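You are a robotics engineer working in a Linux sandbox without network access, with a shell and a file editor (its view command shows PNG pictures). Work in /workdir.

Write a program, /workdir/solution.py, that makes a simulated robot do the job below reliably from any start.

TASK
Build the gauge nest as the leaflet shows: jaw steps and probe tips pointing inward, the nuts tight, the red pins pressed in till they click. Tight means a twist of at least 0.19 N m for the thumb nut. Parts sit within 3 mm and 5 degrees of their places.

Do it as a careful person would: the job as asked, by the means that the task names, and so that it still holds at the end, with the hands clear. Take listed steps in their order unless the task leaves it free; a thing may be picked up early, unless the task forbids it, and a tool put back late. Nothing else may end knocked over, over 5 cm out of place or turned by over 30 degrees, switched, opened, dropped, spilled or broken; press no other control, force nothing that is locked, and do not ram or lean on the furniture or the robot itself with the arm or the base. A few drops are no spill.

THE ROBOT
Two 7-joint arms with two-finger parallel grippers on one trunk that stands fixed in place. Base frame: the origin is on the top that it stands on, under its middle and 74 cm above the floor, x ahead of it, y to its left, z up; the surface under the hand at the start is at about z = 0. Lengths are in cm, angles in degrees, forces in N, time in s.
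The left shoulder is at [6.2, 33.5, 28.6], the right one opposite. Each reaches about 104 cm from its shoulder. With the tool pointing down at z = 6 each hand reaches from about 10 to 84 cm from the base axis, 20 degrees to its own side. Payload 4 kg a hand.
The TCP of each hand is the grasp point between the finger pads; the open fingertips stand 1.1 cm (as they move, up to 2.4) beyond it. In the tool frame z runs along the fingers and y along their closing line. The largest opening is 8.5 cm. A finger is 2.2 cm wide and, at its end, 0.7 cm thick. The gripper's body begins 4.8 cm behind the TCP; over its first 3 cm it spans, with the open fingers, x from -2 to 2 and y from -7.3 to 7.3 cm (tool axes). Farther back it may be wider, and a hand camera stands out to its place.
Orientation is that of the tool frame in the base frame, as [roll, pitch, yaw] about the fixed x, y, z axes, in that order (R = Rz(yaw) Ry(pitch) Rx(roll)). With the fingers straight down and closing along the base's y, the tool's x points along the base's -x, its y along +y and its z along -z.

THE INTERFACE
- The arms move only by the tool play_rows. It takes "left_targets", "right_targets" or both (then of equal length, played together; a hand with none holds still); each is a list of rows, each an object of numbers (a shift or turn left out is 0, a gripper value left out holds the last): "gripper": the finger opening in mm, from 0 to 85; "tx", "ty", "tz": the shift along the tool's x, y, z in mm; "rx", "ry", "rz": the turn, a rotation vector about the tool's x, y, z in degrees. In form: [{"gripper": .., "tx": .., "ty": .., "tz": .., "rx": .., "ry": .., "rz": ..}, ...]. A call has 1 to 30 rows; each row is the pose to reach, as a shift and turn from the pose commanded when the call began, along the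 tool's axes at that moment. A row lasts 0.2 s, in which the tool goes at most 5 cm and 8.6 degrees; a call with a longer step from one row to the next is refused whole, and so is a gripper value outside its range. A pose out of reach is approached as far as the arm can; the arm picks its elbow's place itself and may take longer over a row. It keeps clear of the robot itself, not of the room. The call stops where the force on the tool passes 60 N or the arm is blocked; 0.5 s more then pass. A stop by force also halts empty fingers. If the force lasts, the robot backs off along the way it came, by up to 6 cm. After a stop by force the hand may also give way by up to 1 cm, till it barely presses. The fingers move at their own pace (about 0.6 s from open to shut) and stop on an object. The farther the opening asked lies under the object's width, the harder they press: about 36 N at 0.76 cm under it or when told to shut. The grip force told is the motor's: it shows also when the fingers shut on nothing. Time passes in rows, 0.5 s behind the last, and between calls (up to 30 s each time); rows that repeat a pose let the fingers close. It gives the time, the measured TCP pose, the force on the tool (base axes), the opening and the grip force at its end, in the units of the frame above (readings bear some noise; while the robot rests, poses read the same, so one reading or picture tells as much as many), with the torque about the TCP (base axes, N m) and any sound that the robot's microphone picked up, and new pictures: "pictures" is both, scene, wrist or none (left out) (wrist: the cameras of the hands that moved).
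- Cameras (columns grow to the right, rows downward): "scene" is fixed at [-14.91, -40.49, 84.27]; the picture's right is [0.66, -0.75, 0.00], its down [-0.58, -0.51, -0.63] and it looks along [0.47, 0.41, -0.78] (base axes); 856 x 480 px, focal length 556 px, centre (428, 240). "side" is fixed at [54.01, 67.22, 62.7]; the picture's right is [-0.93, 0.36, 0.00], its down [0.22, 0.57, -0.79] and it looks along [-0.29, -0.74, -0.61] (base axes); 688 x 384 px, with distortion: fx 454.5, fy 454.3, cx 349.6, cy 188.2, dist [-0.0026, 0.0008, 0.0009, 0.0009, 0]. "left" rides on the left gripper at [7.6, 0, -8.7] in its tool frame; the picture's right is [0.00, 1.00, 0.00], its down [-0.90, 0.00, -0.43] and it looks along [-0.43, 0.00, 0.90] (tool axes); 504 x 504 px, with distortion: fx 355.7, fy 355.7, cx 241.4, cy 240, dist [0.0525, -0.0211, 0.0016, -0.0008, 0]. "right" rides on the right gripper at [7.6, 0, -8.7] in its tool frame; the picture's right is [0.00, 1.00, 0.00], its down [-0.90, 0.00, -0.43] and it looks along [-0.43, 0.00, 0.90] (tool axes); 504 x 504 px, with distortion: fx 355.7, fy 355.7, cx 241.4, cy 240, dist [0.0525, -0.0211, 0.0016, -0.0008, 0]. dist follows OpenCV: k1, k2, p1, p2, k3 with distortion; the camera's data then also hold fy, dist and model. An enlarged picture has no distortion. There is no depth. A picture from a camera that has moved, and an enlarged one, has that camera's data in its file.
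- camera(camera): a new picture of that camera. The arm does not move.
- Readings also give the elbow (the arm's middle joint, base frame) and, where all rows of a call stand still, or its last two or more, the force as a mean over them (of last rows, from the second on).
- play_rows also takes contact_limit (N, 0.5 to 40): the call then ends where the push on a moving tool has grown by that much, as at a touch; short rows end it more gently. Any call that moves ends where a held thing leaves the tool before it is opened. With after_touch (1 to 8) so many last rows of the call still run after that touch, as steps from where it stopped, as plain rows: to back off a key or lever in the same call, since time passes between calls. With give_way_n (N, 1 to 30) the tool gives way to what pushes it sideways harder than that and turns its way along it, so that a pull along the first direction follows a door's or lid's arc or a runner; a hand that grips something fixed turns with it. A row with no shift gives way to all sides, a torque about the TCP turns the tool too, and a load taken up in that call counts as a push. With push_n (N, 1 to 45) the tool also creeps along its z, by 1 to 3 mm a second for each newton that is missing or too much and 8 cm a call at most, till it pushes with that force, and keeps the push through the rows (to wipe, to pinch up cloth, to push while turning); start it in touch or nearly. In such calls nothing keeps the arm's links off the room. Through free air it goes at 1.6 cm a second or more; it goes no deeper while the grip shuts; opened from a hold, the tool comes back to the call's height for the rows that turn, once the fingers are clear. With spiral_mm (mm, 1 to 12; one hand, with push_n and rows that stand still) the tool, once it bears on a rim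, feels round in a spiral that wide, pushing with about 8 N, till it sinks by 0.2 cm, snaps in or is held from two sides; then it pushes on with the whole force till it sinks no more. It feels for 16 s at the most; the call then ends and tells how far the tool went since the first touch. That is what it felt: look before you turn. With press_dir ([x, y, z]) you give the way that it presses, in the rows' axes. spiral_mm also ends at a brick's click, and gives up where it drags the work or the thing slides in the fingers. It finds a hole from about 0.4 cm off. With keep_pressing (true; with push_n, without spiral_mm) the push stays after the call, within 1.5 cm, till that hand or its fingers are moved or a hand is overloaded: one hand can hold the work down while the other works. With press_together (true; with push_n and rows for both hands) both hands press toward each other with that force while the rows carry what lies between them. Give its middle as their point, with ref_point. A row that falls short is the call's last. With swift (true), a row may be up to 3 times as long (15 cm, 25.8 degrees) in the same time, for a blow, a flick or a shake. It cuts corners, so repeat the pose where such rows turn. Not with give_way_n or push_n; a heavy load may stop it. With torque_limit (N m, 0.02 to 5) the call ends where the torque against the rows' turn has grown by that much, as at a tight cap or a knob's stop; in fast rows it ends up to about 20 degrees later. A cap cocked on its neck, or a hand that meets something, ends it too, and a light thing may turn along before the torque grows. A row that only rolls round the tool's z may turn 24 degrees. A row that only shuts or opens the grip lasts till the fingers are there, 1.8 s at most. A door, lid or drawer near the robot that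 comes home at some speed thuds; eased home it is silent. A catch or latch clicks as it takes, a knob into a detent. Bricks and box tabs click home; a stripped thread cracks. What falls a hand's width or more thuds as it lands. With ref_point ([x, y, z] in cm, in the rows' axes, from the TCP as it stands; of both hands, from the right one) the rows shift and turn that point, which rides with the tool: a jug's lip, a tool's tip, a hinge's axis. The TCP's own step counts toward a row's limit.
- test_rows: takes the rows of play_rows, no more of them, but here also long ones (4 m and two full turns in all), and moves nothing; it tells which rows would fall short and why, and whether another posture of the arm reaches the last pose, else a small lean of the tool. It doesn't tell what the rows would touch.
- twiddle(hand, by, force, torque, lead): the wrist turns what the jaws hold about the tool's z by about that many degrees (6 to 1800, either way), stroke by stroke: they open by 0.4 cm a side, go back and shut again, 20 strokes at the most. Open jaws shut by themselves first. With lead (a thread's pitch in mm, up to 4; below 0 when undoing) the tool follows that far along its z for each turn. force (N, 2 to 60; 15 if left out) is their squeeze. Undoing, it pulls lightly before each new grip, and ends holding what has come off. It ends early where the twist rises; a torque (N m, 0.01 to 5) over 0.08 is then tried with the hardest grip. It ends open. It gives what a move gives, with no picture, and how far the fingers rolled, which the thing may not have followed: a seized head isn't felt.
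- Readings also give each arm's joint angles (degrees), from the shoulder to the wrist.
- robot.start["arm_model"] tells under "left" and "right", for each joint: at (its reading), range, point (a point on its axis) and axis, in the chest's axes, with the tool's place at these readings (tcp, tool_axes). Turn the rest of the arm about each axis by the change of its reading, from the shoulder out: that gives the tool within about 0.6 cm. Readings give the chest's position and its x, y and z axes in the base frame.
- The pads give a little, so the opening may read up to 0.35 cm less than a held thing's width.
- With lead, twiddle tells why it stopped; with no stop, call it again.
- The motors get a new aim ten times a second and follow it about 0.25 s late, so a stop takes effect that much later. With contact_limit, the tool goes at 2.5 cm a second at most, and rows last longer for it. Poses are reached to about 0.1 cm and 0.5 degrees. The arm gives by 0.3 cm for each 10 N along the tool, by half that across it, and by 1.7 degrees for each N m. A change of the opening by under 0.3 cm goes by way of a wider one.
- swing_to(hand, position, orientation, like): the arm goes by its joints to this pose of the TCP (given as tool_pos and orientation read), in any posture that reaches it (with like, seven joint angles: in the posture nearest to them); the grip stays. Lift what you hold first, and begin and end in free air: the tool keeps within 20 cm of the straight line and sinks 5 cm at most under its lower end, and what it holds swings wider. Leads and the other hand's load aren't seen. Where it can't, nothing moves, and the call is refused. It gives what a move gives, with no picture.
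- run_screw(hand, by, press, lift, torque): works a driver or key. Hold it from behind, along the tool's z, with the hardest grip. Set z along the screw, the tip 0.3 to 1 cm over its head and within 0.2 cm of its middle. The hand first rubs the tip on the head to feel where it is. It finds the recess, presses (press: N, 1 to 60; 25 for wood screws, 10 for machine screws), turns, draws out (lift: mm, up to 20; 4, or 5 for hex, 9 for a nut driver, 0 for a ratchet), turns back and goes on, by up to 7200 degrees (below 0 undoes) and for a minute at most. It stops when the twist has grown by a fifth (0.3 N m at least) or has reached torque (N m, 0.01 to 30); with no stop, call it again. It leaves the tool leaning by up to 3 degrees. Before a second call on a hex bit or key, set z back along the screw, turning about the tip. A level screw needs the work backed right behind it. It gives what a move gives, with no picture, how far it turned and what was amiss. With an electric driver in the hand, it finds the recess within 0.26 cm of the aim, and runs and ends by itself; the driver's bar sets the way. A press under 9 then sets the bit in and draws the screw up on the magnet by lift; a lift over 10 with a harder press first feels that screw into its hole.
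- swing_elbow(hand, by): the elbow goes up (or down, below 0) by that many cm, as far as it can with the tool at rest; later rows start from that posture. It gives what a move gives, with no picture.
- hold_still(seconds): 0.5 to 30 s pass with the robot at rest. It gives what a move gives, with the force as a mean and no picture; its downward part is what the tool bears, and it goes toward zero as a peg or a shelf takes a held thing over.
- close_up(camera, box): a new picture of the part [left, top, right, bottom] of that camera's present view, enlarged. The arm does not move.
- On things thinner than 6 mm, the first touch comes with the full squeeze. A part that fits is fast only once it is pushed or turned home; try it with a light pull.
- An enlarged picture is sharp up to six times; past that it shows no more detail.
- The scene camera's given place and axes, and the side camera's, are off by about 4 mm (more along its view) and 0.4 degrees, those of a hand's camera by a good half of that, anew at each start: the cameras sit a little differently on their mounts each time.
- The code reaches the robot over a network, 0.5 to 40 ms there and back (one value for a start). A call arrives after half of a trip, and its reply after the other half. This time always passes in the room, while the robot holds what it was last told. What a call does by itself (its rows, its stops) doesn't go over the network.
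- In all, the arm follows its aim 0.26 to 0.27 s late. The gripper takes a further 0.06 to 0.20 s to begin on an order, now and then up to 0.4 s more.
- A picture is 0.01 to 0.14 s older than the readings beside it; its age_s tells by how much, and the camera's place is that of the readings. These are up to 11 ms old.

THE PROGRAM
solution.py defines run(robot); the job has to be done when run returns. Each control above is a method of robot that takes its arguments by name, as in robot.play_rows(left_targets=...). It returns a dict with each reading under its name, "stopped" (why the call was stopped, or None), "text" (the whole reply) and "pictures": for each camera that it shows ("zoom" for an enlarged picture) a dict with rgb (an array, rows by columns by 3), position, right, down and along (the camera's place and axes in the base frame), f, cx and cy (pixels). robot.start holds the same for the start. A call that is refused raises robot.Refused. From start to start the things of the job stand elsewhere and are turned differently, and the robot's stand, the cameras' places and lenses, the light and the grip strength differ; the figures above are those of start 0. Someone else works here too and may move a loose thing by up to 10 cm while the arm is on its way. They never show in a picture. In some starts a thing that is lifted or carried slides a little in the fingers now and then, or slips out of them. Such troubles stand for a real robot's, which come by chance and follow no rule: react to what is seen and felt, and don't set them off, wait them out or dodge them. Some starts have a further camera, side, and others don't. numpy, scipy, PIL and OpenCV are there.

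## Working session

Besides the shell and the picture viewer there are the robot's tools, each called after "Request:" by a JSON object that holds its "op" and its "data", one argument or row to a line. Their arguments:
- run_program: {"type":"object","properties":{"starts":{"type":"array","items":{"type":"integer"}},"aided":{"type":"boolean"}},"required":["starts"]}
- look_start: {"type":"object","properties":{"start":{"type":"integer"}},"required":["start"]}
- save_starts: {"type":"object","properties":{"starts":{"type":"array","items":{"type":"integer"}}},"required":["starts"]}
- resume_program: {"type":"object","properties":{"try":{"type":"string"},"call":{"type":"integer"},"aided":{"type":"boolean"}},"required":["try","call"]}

Start 0 reads:
t: 0.0
left_tool_pos: [45.38, 7.38, 36.17]
left_orientation: [-180.0, 0.0, -179.9]
left_wrist_force: [0.3, -0.1, -0.2]
left_moment: [0.01, -0.02, -0.01]
left_gripper_width: 8.49
left_grasp_force: 0.0
left_joint angles: [20.3, 23.2, -20.6, 68.8, 8.0, 89.4, 140.5]
left_elbow: [21.47, 27.83, 67.74]
right_tool_pos: [45.09, -30.33, 27.83]
right_orientation: [180.0, 0.0, -180.0]
right_wrist_force: [0.0, -0.7, -0.1]
right_moment: [0.0, 0.0, -0.02]
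right_gripper_width: 8.51
right_grasp_force: 0.1
right_joint angles: [-46.5, 40.5, -88.8, 95.2, 40.7, 85.2, 134.0]
right_elbow: [23.85, -53.32, 60.72]
chest position: [-0.0, -0.01, 28.58]
chest axes: [[1.0, 0.0004, 0.0], [-0.0004, 1.0, 0.0], [0.0, 0.0, 1.0]]
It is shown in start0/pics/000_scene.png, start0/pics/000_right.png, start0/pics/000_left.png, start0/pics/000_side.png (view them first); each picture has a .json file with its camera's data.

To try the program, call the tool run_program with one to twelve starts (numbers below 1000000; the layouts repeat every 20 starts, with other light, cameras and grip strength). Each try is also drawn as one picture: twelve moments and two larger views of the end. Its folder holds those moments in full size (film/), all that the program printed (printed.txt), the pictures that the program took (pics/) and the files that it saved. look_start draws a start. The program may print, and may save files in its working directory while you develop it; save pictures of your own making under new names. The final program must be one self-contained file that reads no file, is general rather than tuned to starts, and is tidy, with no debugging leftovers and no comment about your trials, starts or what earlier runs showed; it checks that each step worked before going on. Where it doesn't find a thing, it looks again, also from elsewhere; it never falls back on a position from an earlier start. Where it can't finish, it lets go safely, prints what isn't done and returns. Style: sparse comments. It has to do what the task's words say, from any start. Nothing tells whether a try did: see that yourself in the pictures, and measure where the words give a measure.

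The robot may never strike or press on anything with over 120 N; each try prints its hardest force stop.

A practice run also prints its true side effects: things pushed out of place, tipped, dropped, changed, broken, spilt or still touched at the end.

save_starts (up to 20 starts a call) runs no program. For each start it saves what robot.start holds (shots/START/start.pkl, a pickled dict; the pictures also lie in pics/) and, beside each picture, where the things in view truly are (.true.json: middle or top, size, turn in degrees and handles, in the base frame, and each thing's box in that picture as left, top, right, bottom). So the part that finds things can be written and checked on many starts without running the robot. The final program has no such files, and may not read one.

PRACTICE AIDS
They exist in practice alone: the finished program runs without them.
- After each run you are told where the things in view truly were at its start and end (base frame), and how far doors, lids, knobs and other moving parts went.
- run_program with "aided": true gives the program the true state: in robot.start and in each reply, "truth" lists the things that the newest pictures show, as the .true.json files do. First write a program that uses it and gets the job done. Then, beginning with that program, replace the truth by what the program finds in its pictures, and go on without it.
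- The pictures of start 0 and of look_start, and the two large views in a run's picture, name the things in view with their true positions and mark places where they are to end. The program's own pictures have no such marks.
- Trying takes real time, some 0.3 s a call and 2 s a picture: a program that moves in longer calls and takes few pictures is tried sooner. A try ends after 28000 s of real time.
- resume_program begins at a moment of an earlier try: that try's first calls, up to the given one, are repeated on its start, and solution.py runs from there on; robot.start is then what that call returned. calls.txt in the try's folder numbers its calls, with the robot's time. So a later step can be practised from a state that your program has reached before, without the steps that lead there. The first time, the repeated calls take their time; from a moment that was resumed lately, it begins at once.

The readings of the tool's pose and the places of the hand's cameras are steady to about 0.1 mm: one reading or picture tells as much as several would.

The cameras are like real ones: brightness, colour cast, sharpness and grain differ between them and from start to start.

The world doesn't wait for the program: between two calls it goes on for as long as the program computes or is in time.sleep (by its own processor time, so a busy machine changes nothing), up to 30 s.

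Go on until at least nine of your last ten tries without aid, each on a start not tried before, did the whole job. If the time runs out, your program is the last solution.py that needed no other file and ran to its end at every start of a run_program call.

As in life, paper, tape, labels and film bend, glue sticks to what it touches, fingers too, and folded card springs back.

```bash
cd /workdir; ls -laR . | head -50; cat start0/pics/*.json; nproc; python3 -c "import numpy, scipy, cv2, PIL; print(numpy.__version__, scipy.__version__, cv2.__version__, PIL.__version__)"
```

```text
.:
total 16
drwxr-xr-x  4 agent agent 4096 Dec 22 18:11 .
drwxr-xr-x 22 root  root  4096 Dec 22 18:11 ..
drwxr-xr-x  2 agent agent 4096 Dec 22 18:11 pics
drwxr-xr-x  3 agent agent 4096 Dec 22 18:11 start0

./pics:
total 8
drwxr-xr-x 2 agent agent 4096 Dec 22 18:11 .
drwxr-xr-x 4 agent agent 4096 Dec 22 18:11 ..

./start0:
total 12
drwxr-xr-x 3 agent agent 4096 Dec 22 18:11 .
drwxr-xr-x 4 agent agent 4096 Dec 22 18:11 ..
drwxr-xr-x 2 agent agent 4096 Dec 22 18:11 pics

./start0/pics:
total 1444
drwxr-xr-x 2 agent agent   4096 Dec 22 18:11 .
drwxr-xr-x 3 agent agent   4096 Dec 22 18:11 ..
-rw-r--r-- 1 agent agent    265 Jan  1  1970 000_left.json
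-rw-r--r-- 1 agent agent 311939 Jan  1  1970 000_left.png
-rw-r--r-- 1 agent agent    273 Jan  1  1970 000_right.json
-rw-r--r-- 1 agent agent 253873 Jan  1  1970 000_right.png
-rw-r--r-- 1 agent agent    194 Jan  1  1970 000_scene.json
-rw-r--r-- 1 agent agent 541286 Jan  1  1970 000_scene.png
-rw-r--r-- 1 agent agent    268 Jan  1  1970 000_side.json
-rw-r--r-- 1 agent agent 337023 Jan  1  1970 000_side.png
{"position": [37.81, 7.38, 44.96], "right": [-0.0005, 1.0, -0.0003], "down": [0.9028, 0.0006, 0.43], "along": [0.43, -0.0, -0.9028], "f": 355.7, "cx": 241.4, "cy": 240.0, "fy": 355.7, "dist": [0.0525, -0.0211, 0.0016, -0.0008, 0], "model": "radial", "age_s": 0.087}{"position": [37.48, -30.4, 36.55], "right": [0.0006, 1.0, -0.0005], "down": [0.9027, -0.0003, 0.4302], "along": [0.4302, -0.0007, -0.9027], "f": 355.7, "cx": 241.4, "cy": 240.0, "fy": 355.7, "dist": [0.0525, -0.0211, 0.0016, -0.0008, 0], "model": "radial", "age_s": 0.101}{"position": [-14.91, -40.49, 84.27], "right": [0.661, -0.7504, 0.0], "down": [-0.584, -0.5145, -0.6279], "along": [0.4711, 0.415, -0.7783], "f": 555.7, "cx": 428.0, "cy": 240.0, "age_s": 0.104}{"position": [54.01, 67.22, 62.7], "right": [-0.932, 0.3624, 0.0], "down": [0.2213, 0.569, -0.792], "along": [-0.287, -0.7381, -0.6106], "f": 454.5, "cx": 349.6, "cy": 188.2, "fy": 454.3, "dist": [-0.0026, 0.0008, 0.0009, 0.0009, 0], "model": "radial", "age_s": 0.097}2
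2.3.5 1.16.1 4.12.0 12.3.0
```

View /workdir/start0/pics/000_scene.png

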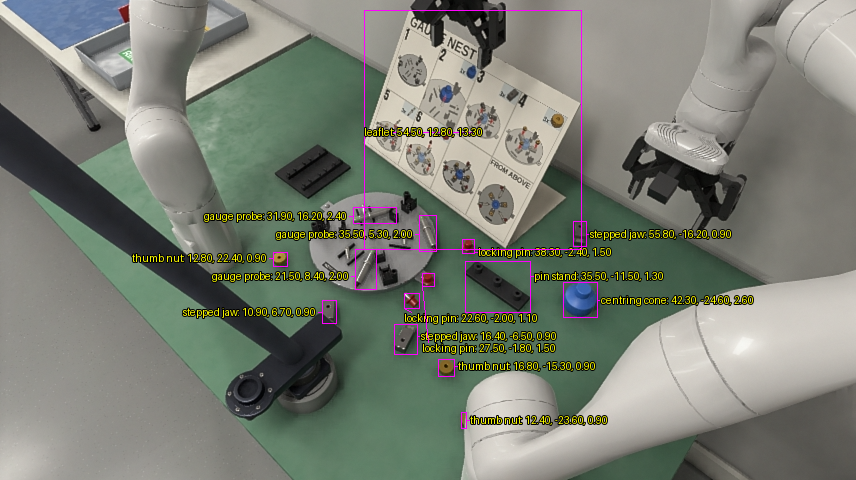

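View /workdir/start0/pics/000_right.png

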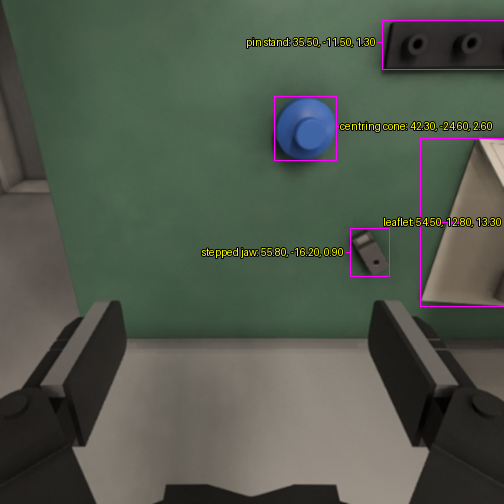

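View /workdir/start0/pics/000_left.png

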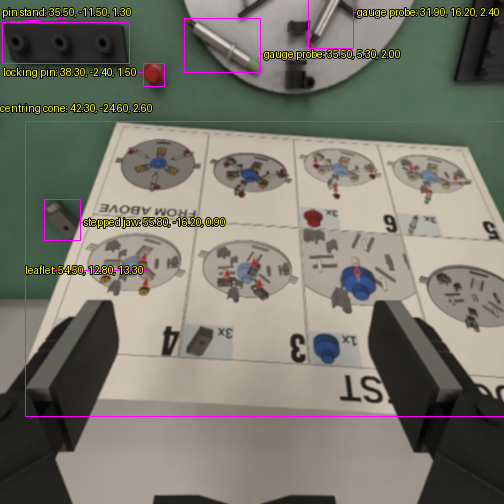

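View /workdir/start0/pics/000_side.png

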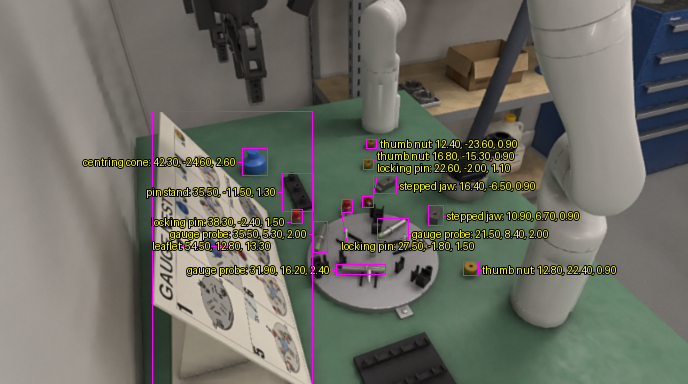

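Request:
{"op": "save_starts", "data": {
  "starts": [0,1,2,3,4,5,6,7,8,9,10,11,12,13,14,15,16,17,18,19]
}}

```text
shots/0: start.pkl, pics/000_scene.true.json, pics/000_right.true.json, pics/000_left.true.json, pics/000_side.true.json
shots/1: start.pkl, pics/000_scene.true.json, pics/000_right.true.json, pics/000_left.true.json, pics/000_side.true.json
shots/2: start.pkl, pics/000_scene.true.json, pics/000_right.true.json, pics/000_left.true.json, pics/000_side.true.json
shots/3: start.pkl, pics/000_scene.true.json, pics/000_right.true.json, pics/000_left.true.json, pics/000_side.true.json
shots/4: start.pkl, pics/000_scene.true.json, pics/000_right.true.json, pics/000_left.true.json, pics/000_side.true.json
shots/5: start.pkl, pics/000_scene.true.json, pics/000_right.true.json, pics/000_left.true.json, pics/000_side.true.json
shots/6: start.pkl, pics/000_scene.true.json, pics/000_right.true.json, pics/000_left.true.json, pics/000_side.true.json
shots/7: start.pkl, pics/000_scene.true.json, pics/000_right.true.json, pics/000_left.true.json, pics/000_side.true.json
shots/8: start.pkl, pics/000_scene.true.json, pics/000_right.true.json, pics/000_left.true.json, pics/000_side.true.json
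shots/9: start.pkl, pics/000_scene.true.json, pics/000_right.true.json, pics/000_left.true.json, pics/000_side.true.json
shots/10: start.pkl, pics/000_scene.true.json, pics/000_right.true.json, pics/000_left.true.json, pics/000_side.true.json
shots/11: start.pkl, pics/000_scene.true.json, pics/000_right.true.json, pics/000_left.true.json, pics/000_side.true.json
shots/12: start.pkl, pics/000_scene.true.json, pics/000_right.true.json, pics/000_left.true.json, pics/000_side.true.json
shots/13: start.pkl, pics/000_scene.true.json, pics/000_right.true.json, pics/000_left.true.json, pics/000_side.true.json
shots/14: start.pkl, pics/000_scene.true.json, pics/000_right.true.json, pics/000_left.true.json, pics/000_side.true.json
shots/15: start.pkl, pics/000_scene.true.json, pics/000_right.true.json, pics/000_left.true.json, pics/000_side.true.json
shots/16: start.pkl, pics/000_scene.true.json, pics/000_right.true.json, pics/000_left.true.json, pics/000_side.true.json
shots/17: start.pkl, pics/000_scene.true.json, pics/000_right.true.json, pics/000_left.true.json, pics/000_side.true.json
shots/18: start.pkl, pics/000_scene.true.json, pics/000_right.true.json, pics/000_left.true.json, pics/000_side.true.json
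shots/19: start.pkl, pics/000_scene.true.json, pics/000_right.true.json, pics/000_left.true.json, pics/000_side.true.json
```

```bash
cd /workdir; cat > solution.py <<'EOF'
def run(robot):
    s = robot.start
    for k, v in s.items():
        if k != 'pictures':
            print(k, repr(v)[:3000])
    print([a for a in dir(robot)])
    r = robot.close_up(camera='scene', box=[360, 0, 590, 250])
    print(r['text'])
    for b in ([370,20,470,120],[420,50,520,150],[470,80,580,190],[365,85,455,185],[420,130,540,250],[300,180,450,300]):
        r = robot.close_up(camera='scene', box=b)
    for b in ([100,120,220,240],[200,120,320,240],[290,120,410,240],[380,120,500,240],[70,220,210,360],[180,220,320,360],[290,220,430,360],[384,220,504,340]):
        r = robot.close_up(camera='left', box=b)
    print(r['text'])
    print({k:(v if k!='rgb' else v.shape) for k,v in r['pictures']['zoom'].items()})
EOF
```

```text
(no output)
```

Request:
{"op": "run_program", "data": {
  "starts": [0],
  "aided": true
}}

```text
start 0: the program ran to its end; ended at 0 s after 15 calls; force stops 0; side effects: none; picture: runs/002_start0/film.png
truly, at the start (base frame, cm): centring cone middle [42.3, -24.6, 2.6], turned 179.0 degrees; stepped jaw middle [10.9, 6.7, 0.9], turned 46.0 degrees; gauge probe middle [35.5, 5.3, 2.0], turned 60.0 degrees; stepped jaw middle [55.8, -16.2, 0.9], turned 33.0 degrees; gauge probe middle [31.9, 16.2, 2.4], turned 154.0 degrees; stepped jaw middle [16.4, -6.5, 0.9], turned -162.0 degrees; gauge probe middle [21.5, 8.4, 2.0], turned 22.0 degrees; thumb nut middle [12.8, 22.4, 0.9], turned 26.0 degrees; locking pin middle [22.6, -2.0, 1.1], turned 176.0 degrees; thumb nut middle [16.8, -15.3, 0.9], turned -75.0 degrees; locking pin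 middle [38.3, -2.4, 1.5], turned 128.0 degrees; thumb nut middle [12.4, -23.6, 0.9], turned 26.0 degrees; locking pin middle [27.5, -1.8, 1.5], turned 3.0 degrees; leaflet middle [54.5, 12.8, 13.3], turned -94.0 degrees; pin stand middle [35.5, -11.5, 1.3], turned -90.0 degrees
truly, at the end (base frame, cm): centring cone middle [42.3, -24.6, 2.6], turned 179.0 degrees; stepped jaw middle [10.9, 6.7, 0.9], turned 46.0 degrees; gauge probe middle [35.5, 5.3, 2.0], turned 60.0 degrees; stepped jaw middle [55.8, -16.2, 0.9], turned 33.0 degrees; gauge probe middle [31.9, 16.2, 2.4], turned 154.0 degrees; stepped jaw middle [16.4, -6.5, 0.9], turned -162.0 degrees; gauge probe middle [21.5, 8.4, 2.0], turned 22.0 degrees; thumb nut middle [12.8, 22.4, 0.9], turned 26.0 degrees; locking pin middle [22.6, -2.0, 1.1], turned 176.0 degrees; thumb nut middle [16.8, -15.3, 0.9], turned -75.0 degrees; locking pin middle [38.3, -2.4, 1.5], turned 128.0 degrees; thumb nut middle [12.4, -23.6, 0.9], turned 26.0 degrees; locking pin middle [27.5, -1.8, 1.5], turned 3.0 degrees; leaflet middle [54.5, 12.8, 13.3], turned -94.0 degrees; pin stand middle [35.5, -11.5, 1.3], turned -90.0 degrees
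, 13.3], 'size': [42.0, 19.3, 26.5], 'yaw': -94.0, 'tilt': 0, 'foot_top_z': [0.0, 26.5]}, {'name': 'pin stand', 'centre': [35.5, -11.5, 1.3], 'size': [12.4, 3.6, 2.5], 'yaw': -90.0, 'tilt': 0, 'foot_top_z': [0.0, 2.5]}]
arm_model {'left': {'at': [20.34, 23.17, -20.58, 68.76, 7.98, 89.4, 140.48], 'range': [[-175.0, 175.0], [-126.0, 126.0], [-175.0, 175.0], [2.0, 145.0], [-175.0, 175.0], [-117.0, 117.0], [-175.0, 175.0]], 'point': [[6.0, 33.0, -12.83], [6.19, 33.5, 0.0], [14.17, 31.22, 19.35], [21.53, 27.86, 38.77], [37.22, 14.12, 38.65], [45.38, 7.38, 38.54], [45.38, 7.37, 21.8]], 'axis': [[0.0, 0.0, -1.0], [0.3476, 0.9376, 0.0], [0.3689, -0.1367, 0.9194], [0.6285, 0.7654, -0.1383], [0.7719, -0.6356, -0.0102], [0.6357, 0.772, 0.0006], [0.0006, 0.0003, -1.0]], 'slides': [False, False, False, False, False, False, False], 'tcp': [45.39, 7.37, 7.59], 'tool_axes': [[-1.0, -0.0008, -0.0006], [-0.0008, 1.0, 0.0003], [0.0006, 0.0003, -1.0]]}, 'right': {'at': [-46.46, 40.54, -88.78, 95.21, 40.73, 85.21, 133.98], 'range': [[-175.0, 175.0], [-126.0, 126.0], [-175.0, 175.0], [2.0, 145.0], [-175.0, 175.0], [-117.0, 117.0], [-175.0, 175.0]], 'point': [[6.0, -33.0, -12.83], [5.61, -33.37, 0.0], [14.57, -43.72, 15.99], [23.67, -53.27, 32.39], [37.77, -37.97, 31.08], [45.09, -30.36, 30.21], [45.09, -30.35, 13.46]], 'axis': [[0.0, 0.0, 1.0], [0.7249, 0.6889, 0.0], [-0.4478, 0.4712, -0.7599], [-0.508, 0.5653, 0.6499], [-0.6921, -0.717, 0.0827], [-0.7195, 0.6945, -0.0005], [-0.0008, -0.0002, 1.0]], 'slides': [False, False, False, False, False, False, False], 'tcp': [45.1, -30.34, -0.74], 'tool_axes': [[-1.0, 0.0002, -0.0008], [0.0002, 1.0, 0.0002], [0.0008, 0.0002, -1.0]]}}
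['Refused', '__class__', '__delattr__', '__dict__', '__dir__', '__doc__', '__eq__', '__firstlineno__', '__format__', '__ge__', '__getattr__', '__getattribute__', '__getstate__', '__gt__', '__hash__', '__init__', '__init_subclass__', '__le__', '__lt__', '__module__', '__ne__', '__new__', '__reduce__', '__reduce_ex__', '__repr__', '__setattr__', '__sizeof__', '__static_attributes__', '__str__', '__subclasshook__', '__weakref__', '_answer', '_n', 'start']
1.92 times; it has an f, cx and cy of its own
4.25 times; it has an f, cx and cy of its own
{'position': array([37.82,  7.36, 44.96]), 'right': array([ 0.e+00,  1.e+00, -4.e-04]), 'down': array([9.028e-01, 1.000e-04, 4.301e-01]), 'along': array([ 4.301e-01, -3.000e-04, -9.028e-01]), 'f': 1510.9, 'cx': -594.5, 'cy': 84.5, 'age_s': 0.119, 'rgb': (504, 504, 3)}
```

```bash
cd /workdir; ls -R runs/002_start0 | head -80; cat runs/002_start0/printed.txt | cut -c1-1800; cat runs/002_start0/calls.txt; cat shots/0/pics/000_scene.true.json; ls shots/0 shots/0/pics
```

```text
runs/002_start0:
calls.txt
film
film.png
pics
printed.txt
solution.py

runs/002_start0/film:
00_0s.png
01_0s.png
02_0s.png
03_0s.png
04_0s.png
05_0s.png
06_0s.png
07_0s.png
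08_0s.png
09_0s.png
10_0s.png
11_0s.png

runs/002_start0/pics:
000_left.json
000_left.png
000_right.json
000_right.png
000_scene.json
000_scene.png
000_side.json
000_side.png
001_zoom.json
001_zoom.png
002_zoom.json
002_zoom.png
003_zoom.json
003_zoom.png
004_zoom.json
004_zoom.png
005_zoom.json
005_zoom.png
006_zoom.json
006_zoom.png
007_zoom.json
007_zoom.png
008_zoom.json
008_zoom.png
009_zoom.json
009_zoom.png
010_zoom.json
010_zoom.png
011_zoom.json
011_zoom.png
012_zoom.json
012_zoom.png
013_zoom.json
013_zoom.png
014_zoom.json
014_zoom.png
015_zoom.json
015_zoom.png
stopped None
text 't: 0.0\nleft_tool_pos: [45.38, 7.38, 36.17]\nleft_orientation: [-180.0, 0.0, -179.9]\nleft_wrist_force: [0.3, -0.1, -0.2]\nleft_moment: [0.01, -0.02, -0.01]\nleft_gripper_width: 8.49\nleft_grasp_force: 0.0\nleft_joint angles: [20.3, 23.2, -20.6, 68.8, 8.0, 89.4, 140.5]\nleft_elbow: [21.47, 27.83, 67.74]\nright_tool_pos: [45.09, -30.33, 27.83]\nright_orientation: [180.0, 0.0, -180.0]\nright_wrist_force: [0.0, -0.7, -0.1]\nright_moment: [0.0, 0.0, -0.02]\nright_gripper_width: 8.51\nright_grasp_force: 0.1\nright_joint angles: [-46.5, 40.5, -88.8, 95.2, 40.7, 85.2, 134.0]\nright_elbow: [23.85, -53.32, 60.72]\nchest position: [-0.0, -0.01, 28.58]\nchest axes: [[1.0, 0.0004, 0.0], [-0.0004, 1.0, 0.0], [0.0, 0.0, 1.0]]'
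t 0.0
left_tool_pos [45.38, 7.38, 36.17]
left_orientation [-180.0, 0.0, -179.9]
left_wrist_force [0.3, -0.1, -0.2]
left_moment [0.01, -0.02, -0.01]
left_gripper_width 8.49
left_grasp_force 0.0
left_joint angles [20.3, 23.2, -20.6, 68.8, 8.0, 89.4, 140.5]
left_elbow [21.47, 27.83, 67.74]
right_tool_pos [45.09, -30.33, 27.83]
right_orientation [180.0, 0.0, -180.0]
right_wrist_force [0.0, -0.7, -0.1]
right_moment [0.0, 0.0, -0.02]
right_gripper_width 8.51
right_grasp_force 0.1
right_joint angles [-46.5, 40.5, -88.8, 95.2, 40.7, 85.2, 134.0]
right_elbow [23.85, -53.32, 60.72]
chest position [-0.0, -0.01, 28.58]
chest axes [[1.0, 0.0004, 0.0], [-0.0004, 1.0, 0.0], [0.0, 0.0, 1.0]]
truth [{'name': 'centring cone', 'centre': [42.3, -24.6, 2.6], 'size': [5.4, 5.4, 5.2], 'yaw': 179.0, 'tilt': 0, 'foot_top_z': [0.0, 5.2]}, {'name': 'stepped jaw', 'centre': [10.9, 6.7, 0.9], 'size': [4.8, 2.0, 1.8], 'yaw': 46.0, 'tilt': 0, 'foot_top_z': [0.0, 1.8]}, {'name': 'gauge probe', 'centre': [35.5, 5.3, 2.0], 'size': [8.8, 1.7, 1.7], 'yaw': 60.0, 'tilt': 10, 'foot_top_z': [0.7, 3.2]}, {'name': 'stepped jaw', 'centre': [55.8, -16.2, 0.9], 'size': [4.8, 2.0, 1.8], 'yaw': 33.0, 'tilt': 0, 'foot_top_z': [0.0, 1.8]}, {'name': 'gauge probe', 'centre': [31.9, 16.2, 2.4], 'size': [8.8, 1.7, 1.7], 'yaw': 154.0, 'tilt': 0, 'foot_top_z': [1.6, 3.3]}, {'name': 'stepped jaw', 'centre': [16.4, -6.5, 0.9], 'size': [4.8, 2.0, 1.8], 'yaw': -162.0, 'tilt': 0, 'foot_top_z': [0.0, 1.8]}, {'name': 'gauge probe', 'centre': [21.5, 8.4, 2.0], 'size': [8.8, 1.7, 1.7], 'yaw': 22.0, 'tilt': 3, 'foot_top_z': [0.9, 3.1]}, {'name': 'thumb nut', 'centre': [12.8, 22.4, 0.9], 'size': [2.5, 2.4, 1.7], 'yaw': 26.0, 'tilt': 0, 'foot_top_z': [0.0, 1.7]}, {'name': 'locking pin', 'centre': [22.6, -2.0, 1.1], 'size': [2.2, 2.2, 3.0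], 'yaw': 176.0, 'tilt': 105, 'foot_top_z': [-0.5, 2.7]}, {'name': 'thumb nut', 'centre': [16.8, -15.3, 0.9], 'size': [2.5, 2.4, 1.7], 'yaw': -75.0, 'tilt': 0, 'foot_top_z': [0.0, 1.7]}, {'name': 'locking pin', 'centre': [38.3, -2.4, 1.5], 'size': [2.2, 2.2, 3.0], 'yaw': 128.0, 'tilt': 0, 'foot_top_z': [0.0, 3.0]}, {'name': 'thumb nut', 'centre': [12.4, -23.6, 0.9], 'size': [2.5, 2.4, 1.7], 'yaw': 26.0, 'tilt': 0, 'foot_top_z': [0.0, 1.7]}, {'name': 'locking pin', 'centre': [27.5, -1.8, 1.5], 'size': [2.2, 2.2, 3.0], 'yaw': 3.0, 'tilt': 0, 'foot_top_z': [0.0, 3.0]}, {'name': 'leaflet', 'centre': [54.5, 12.8, 13.3], 'size': [42.0, 19.3, 26.5], 'yaw': -94.0, 'tilt': 0, 'foot_
arm_model {'left': {'at': [20.34, 23.17, -20.58, 68.76, 7.98, 89.4, 140.48], 'range': [[-175.0, 175.0], [-126.0, 126.0], [-175.0, 175.0], [2.0, 145.0], [-175.0, 175.0], [-117.0, 117.0], [-175.0, 175.0]], 'point': [[6.0, 33.0, -12.83], [6.19, 33.5, 0.0], [14.17, 31.22, 19.35], [21.53, 27.86, 38.77], [37.22, 14.12, 38.65], [45.38, 7.38, 38.54], [45.38, 7.37, 21.8]], 'axis': [[0.0, 0.0, -1.0], [0.3476, 0.9376, 0.0], [0.3689, -0.1367, 0.9194], [0.6285, 0.7654, -0.1383], [0.7719, -0.6356, -0.0102], [0.6357, 0.772, 0.0006], [0.0006, 0.0003, -1.0]], 'slides': [False, False, False, False, False, False, False], 'tcp': [45.39, 7.37, 7.59], 'tool_axes': [[-1.0, -0.0008, -0.0006], [-0.0008, 1.0, 0.0003], [0.0006, 0.0003, -1.0]]}, 'right': {'at': [-46.46, 40.54, -88.78, 95.21, 40.73, 85.21, 133.98], 'range': [[-175.0, 175.0], [-126.0, 126.0], [-175.0, 175.0], [2.0, 145.0], [-175.0, 175.0], [-117.0, 117.0], [-175.0, 175.0]], 'point': [[6.0, -33.0, -12.83], [5.61, -33.37, 0.0], [14.57, -43.72, 15.99], [23.67, -53.27, 32.39], [37.77, -37.97, 31.08], [45.09, -30.36, 30.21], [45.09, -30.35, 13.46]], 'axis': [[0.0, 0.0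, 1.0], [0.7249, 0.6889, 0.0], [-0.4478, 0.4712, -0.7599], [-0.508, 0.5653, 0.6499], [-0.6921, -0.717, 0.0827], [-0.7195, 0.6945, -0.0005], [-0.0008, -0.0002, 1.0]], 'slides': [False, False, False, False, False, False, False], 'tcp': [45.1, -30.34, -0.74], 'tool_axes': [[-1.0, 0.0002, -0.0008], [0.0002, 1.0, 0.0002], [0.0008, 0.0002, -1.0]]}}
['Refused', '__class__', '__delattr__', '__dict__', '__dir__', '__doc__', '__eq__', '__firstlineno__', '__format__', '__ge__', '__getattr__', '__getattribute__', '__getstate__', '__gt__', '__hash__', '__init__', '__init_subclass__', '__le__', '__lt__', '__module__', '__ne__', '__new__', '__reduce__', '__reduce_ex__', '__repr__', '__setattr__', '__sizeof__', '__static_attributes__', '__str__', '__subclasshook__', '__weakref__', '_answer', '_n', 'start']
1.92 times; it has an f, cx and cy of its own
4.25 times; it has an f, cx and cy of its own
{'position': array([37.82,  7.36, 44.96]), 'right': array([ 0.e+00,  1.e+00, -4.e-04]), 'down': array([9.028e-01, 1.000e-04, 4.301e-01]), 'along': array([ 4.301e-01, -3.000e-04, -9.028e-01]), 'f': 1510.9, 'cx': -594.5, 'cy': 84.5, 'age_s': 0.119, 'rgb': (504, 504, 3)}
1 0.1 s close_up
2 0.1 s close_up
3 0.1 s close_up
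4 0.1 s close_up
5 0.2 s close_up
6 0.2 s close_up
7 0.2 s close_up
8 0.3 s close_up
9 0.3 s close_up
10 0.3 s close_up
11 0.3 s close_up
12 0.4 s close_up
13 0.4 s close_up
14 0.4 s close_up
15 0.4 s close_up
{"time_s": 0.0, "things": [{"name": "centring cone", "centre": [42.3, -24.6, 2.6], "size": [5.4, 5.4, 5.2], "yaw": 179.0, "tilt": 0, "foot_top_z": [0.0, 5.2], "box": [563, 282, 597, 317]}, {"name": "stepped jaw", "centre": [10.9, 6.7, 0.9], "size": [4.8, 2.0, 1.8], "yaw": 46.0, "tilt": 0, "foot_top_z": [0.0, 1.8], "box": [322, 300, 336, 323]}, {"name": "gauge probe", "centre": [35.5, 5.3, 2.0], "size": [8.8, 1.7, 1.7], "yaw": 60.0, "tilt": 10, "foot_top_z": [0.7, 3.2], "box": [419, 215, 436, 251]}, {"name": "stepped jaw", "centre": [55.8, -16.2, 0.9], "size": [4.8, 2.0, 1.8], "yaw": 33.0, "tilt": 0, "foot_top_z": [0.0, 1.8], "box": [573, 221, 586, 246]}, {"name": "gauge probe", "centre": [31.9, 16.2, 2.4], "size": [8.8, 1.7, 1.7], "yaw": 154.0, "tilt": 0, "foot_top_z": [1.6, 3.3], "box": [353, 207, 396, 223]}, {"name": "stepped jaw", "centre": [16.4, -6.5, 0.9], "size": [4.8, 2.0, 1.8], "yaw": -162.0, "tilt": 0, "foot_top_z": [0.0, 1.8], "box": [394, 324, 417, 354]}, {"name": "gauge probe", "centre": [21.5, 8.4, 2.0], "size": [8.8, 1.7, 1.7], "yaw": 22.0, "tilt": 3, "foot_top_z": [0.9, 3.1], "box": [355, 249, 376, 289]}, {"name": "thumb nut", "centre": [12.8, 22.4, 0.9], "size": [2.5, 2.4, 1.7], "yaw": 26.0, "tilt": 0, "foot_top_z": [0.0, 1.7], "box": [273, 252, 287, 266]}, {"name": "locking pin", "centre": [22.6, -2.0, 1.1], "size": [2.2, 2.2, 3.0], "yaw": 176.0, "tilt": 105, "foot_top_z": [-0.5, 2.7], "box": [404, 293, 419, 308]}, {"name": "thumb nut", "centre": [16.8, -15.3, 0.9], "size": [2.5, 2.4, 1.7], "yaw": -75.0, "tilt": 0, "foot_top_z": [0.0, 1.7], "box":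 [438, 359, 454, 376]}, {"name": "locking pin", "centre": [38.3, -2.4, 1.5], "size": [2.2, 2.2, 3.0], "yaw": 128.0, "tilt": 0, "foot_top_z": [0.0, 3.0], "box": [462, 239, 474, 253]}, {"name": "thumb nut", "centre": [12.4, -23.6, 0.9], "size": [2.5, 2.4, 1.7], "yaw": 26.0, "tilt": 0, "foot_top_z": [0.0, 1.7], "box": [461, 412, 466, 428]}, {"name": "locking pin", "centre": [27.5, -1.8, 1.5], "size": [2.2, 2.2, 3.0], "yaw": 3.0, "tilt": 0, "foot_top_z": [0.0, 3.0], "box": [422, 273, 434, 286]}, {"name": "leaflet", "centre": [54.5, 12.8, 13.3], "size": [42.0, 19.3, 26.5], "yaw": -94.0, "tilt": 0, "foot_top_z": [0.0, 26.5], "box": [364, 10, 581, 249]}, {"name": "pin stand", "centre": [35.5, -11.5, 1.3], "size": [12.4, 3.6, 2.5], "yaw": -90.0, "tilt": 0, "foot_top_z": [0.0, 2.5], "box": [465, 261, 530, 312]}]}shots/0:
pics
start.pkl

shots/0/pics:
000_left.json
000_left.png
000_left.true.json
000_right.json
000_right.png
000_right.true.json
000_scene.json
000_scene.png
000_scene.true.json
000_side.json
000_side.png
000_side.true.json
```

View /workdir/runs/002_start0/pics/001_zoom.png

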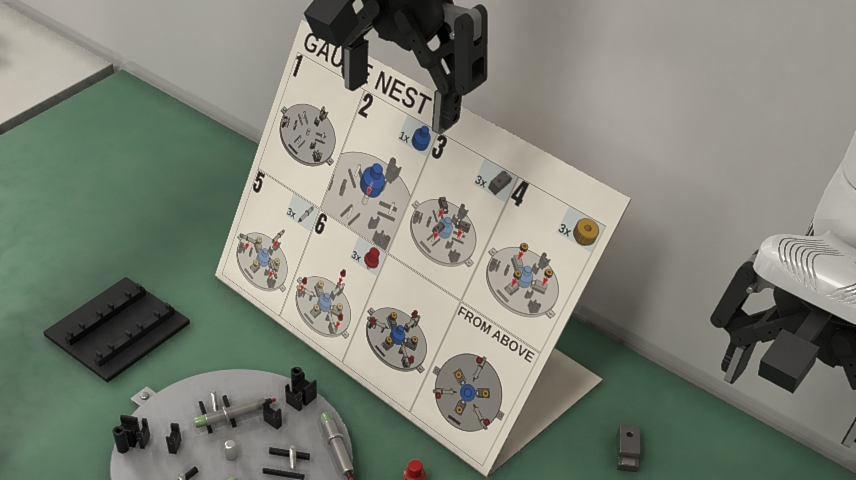

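```bash
cd /workdir; mkdir -p tools v; cat > tools/mont.py <<'EOF'
import sys
from PIL import Image
def mont(files, out, cols=2, w=None, rot=0):
    ims=[Image.open(f).convert('RGB').rotate(rot) for f in files]
    if w: ims=[i.resize((w,int(i.height*w/i.width)),Image.LANCZOS) for i in ims]
    W=max(i.width for i in ims);H=max(i.height for i in ims)
    rows=(len(ims)+cols-1)//cols
    M=Image.new('RGB',(W*cols,H*rows))
    for k,i in enumerate(ims): M.paste(i,((k%cols)*W,(k//cols)*H))
    M.save(out)
if __name__=='__main__':
    out,cols,w,rot=sys.argv[1:5]
    mont(sys.argv[5:],out,int(cols),int(w) or None,int(rot))
EOF
python3 tools/mont.py v/a.png 4 0 180 runs/002_start0/pics/{015,014,013,012,011,010,009,008}_zoom.png; python3 tools/mont.py v/b.png 3 0 0 runs/002_start0/pics/00{2,3,4,5,6,7}_zoom.png
```

```text
(no output)
```

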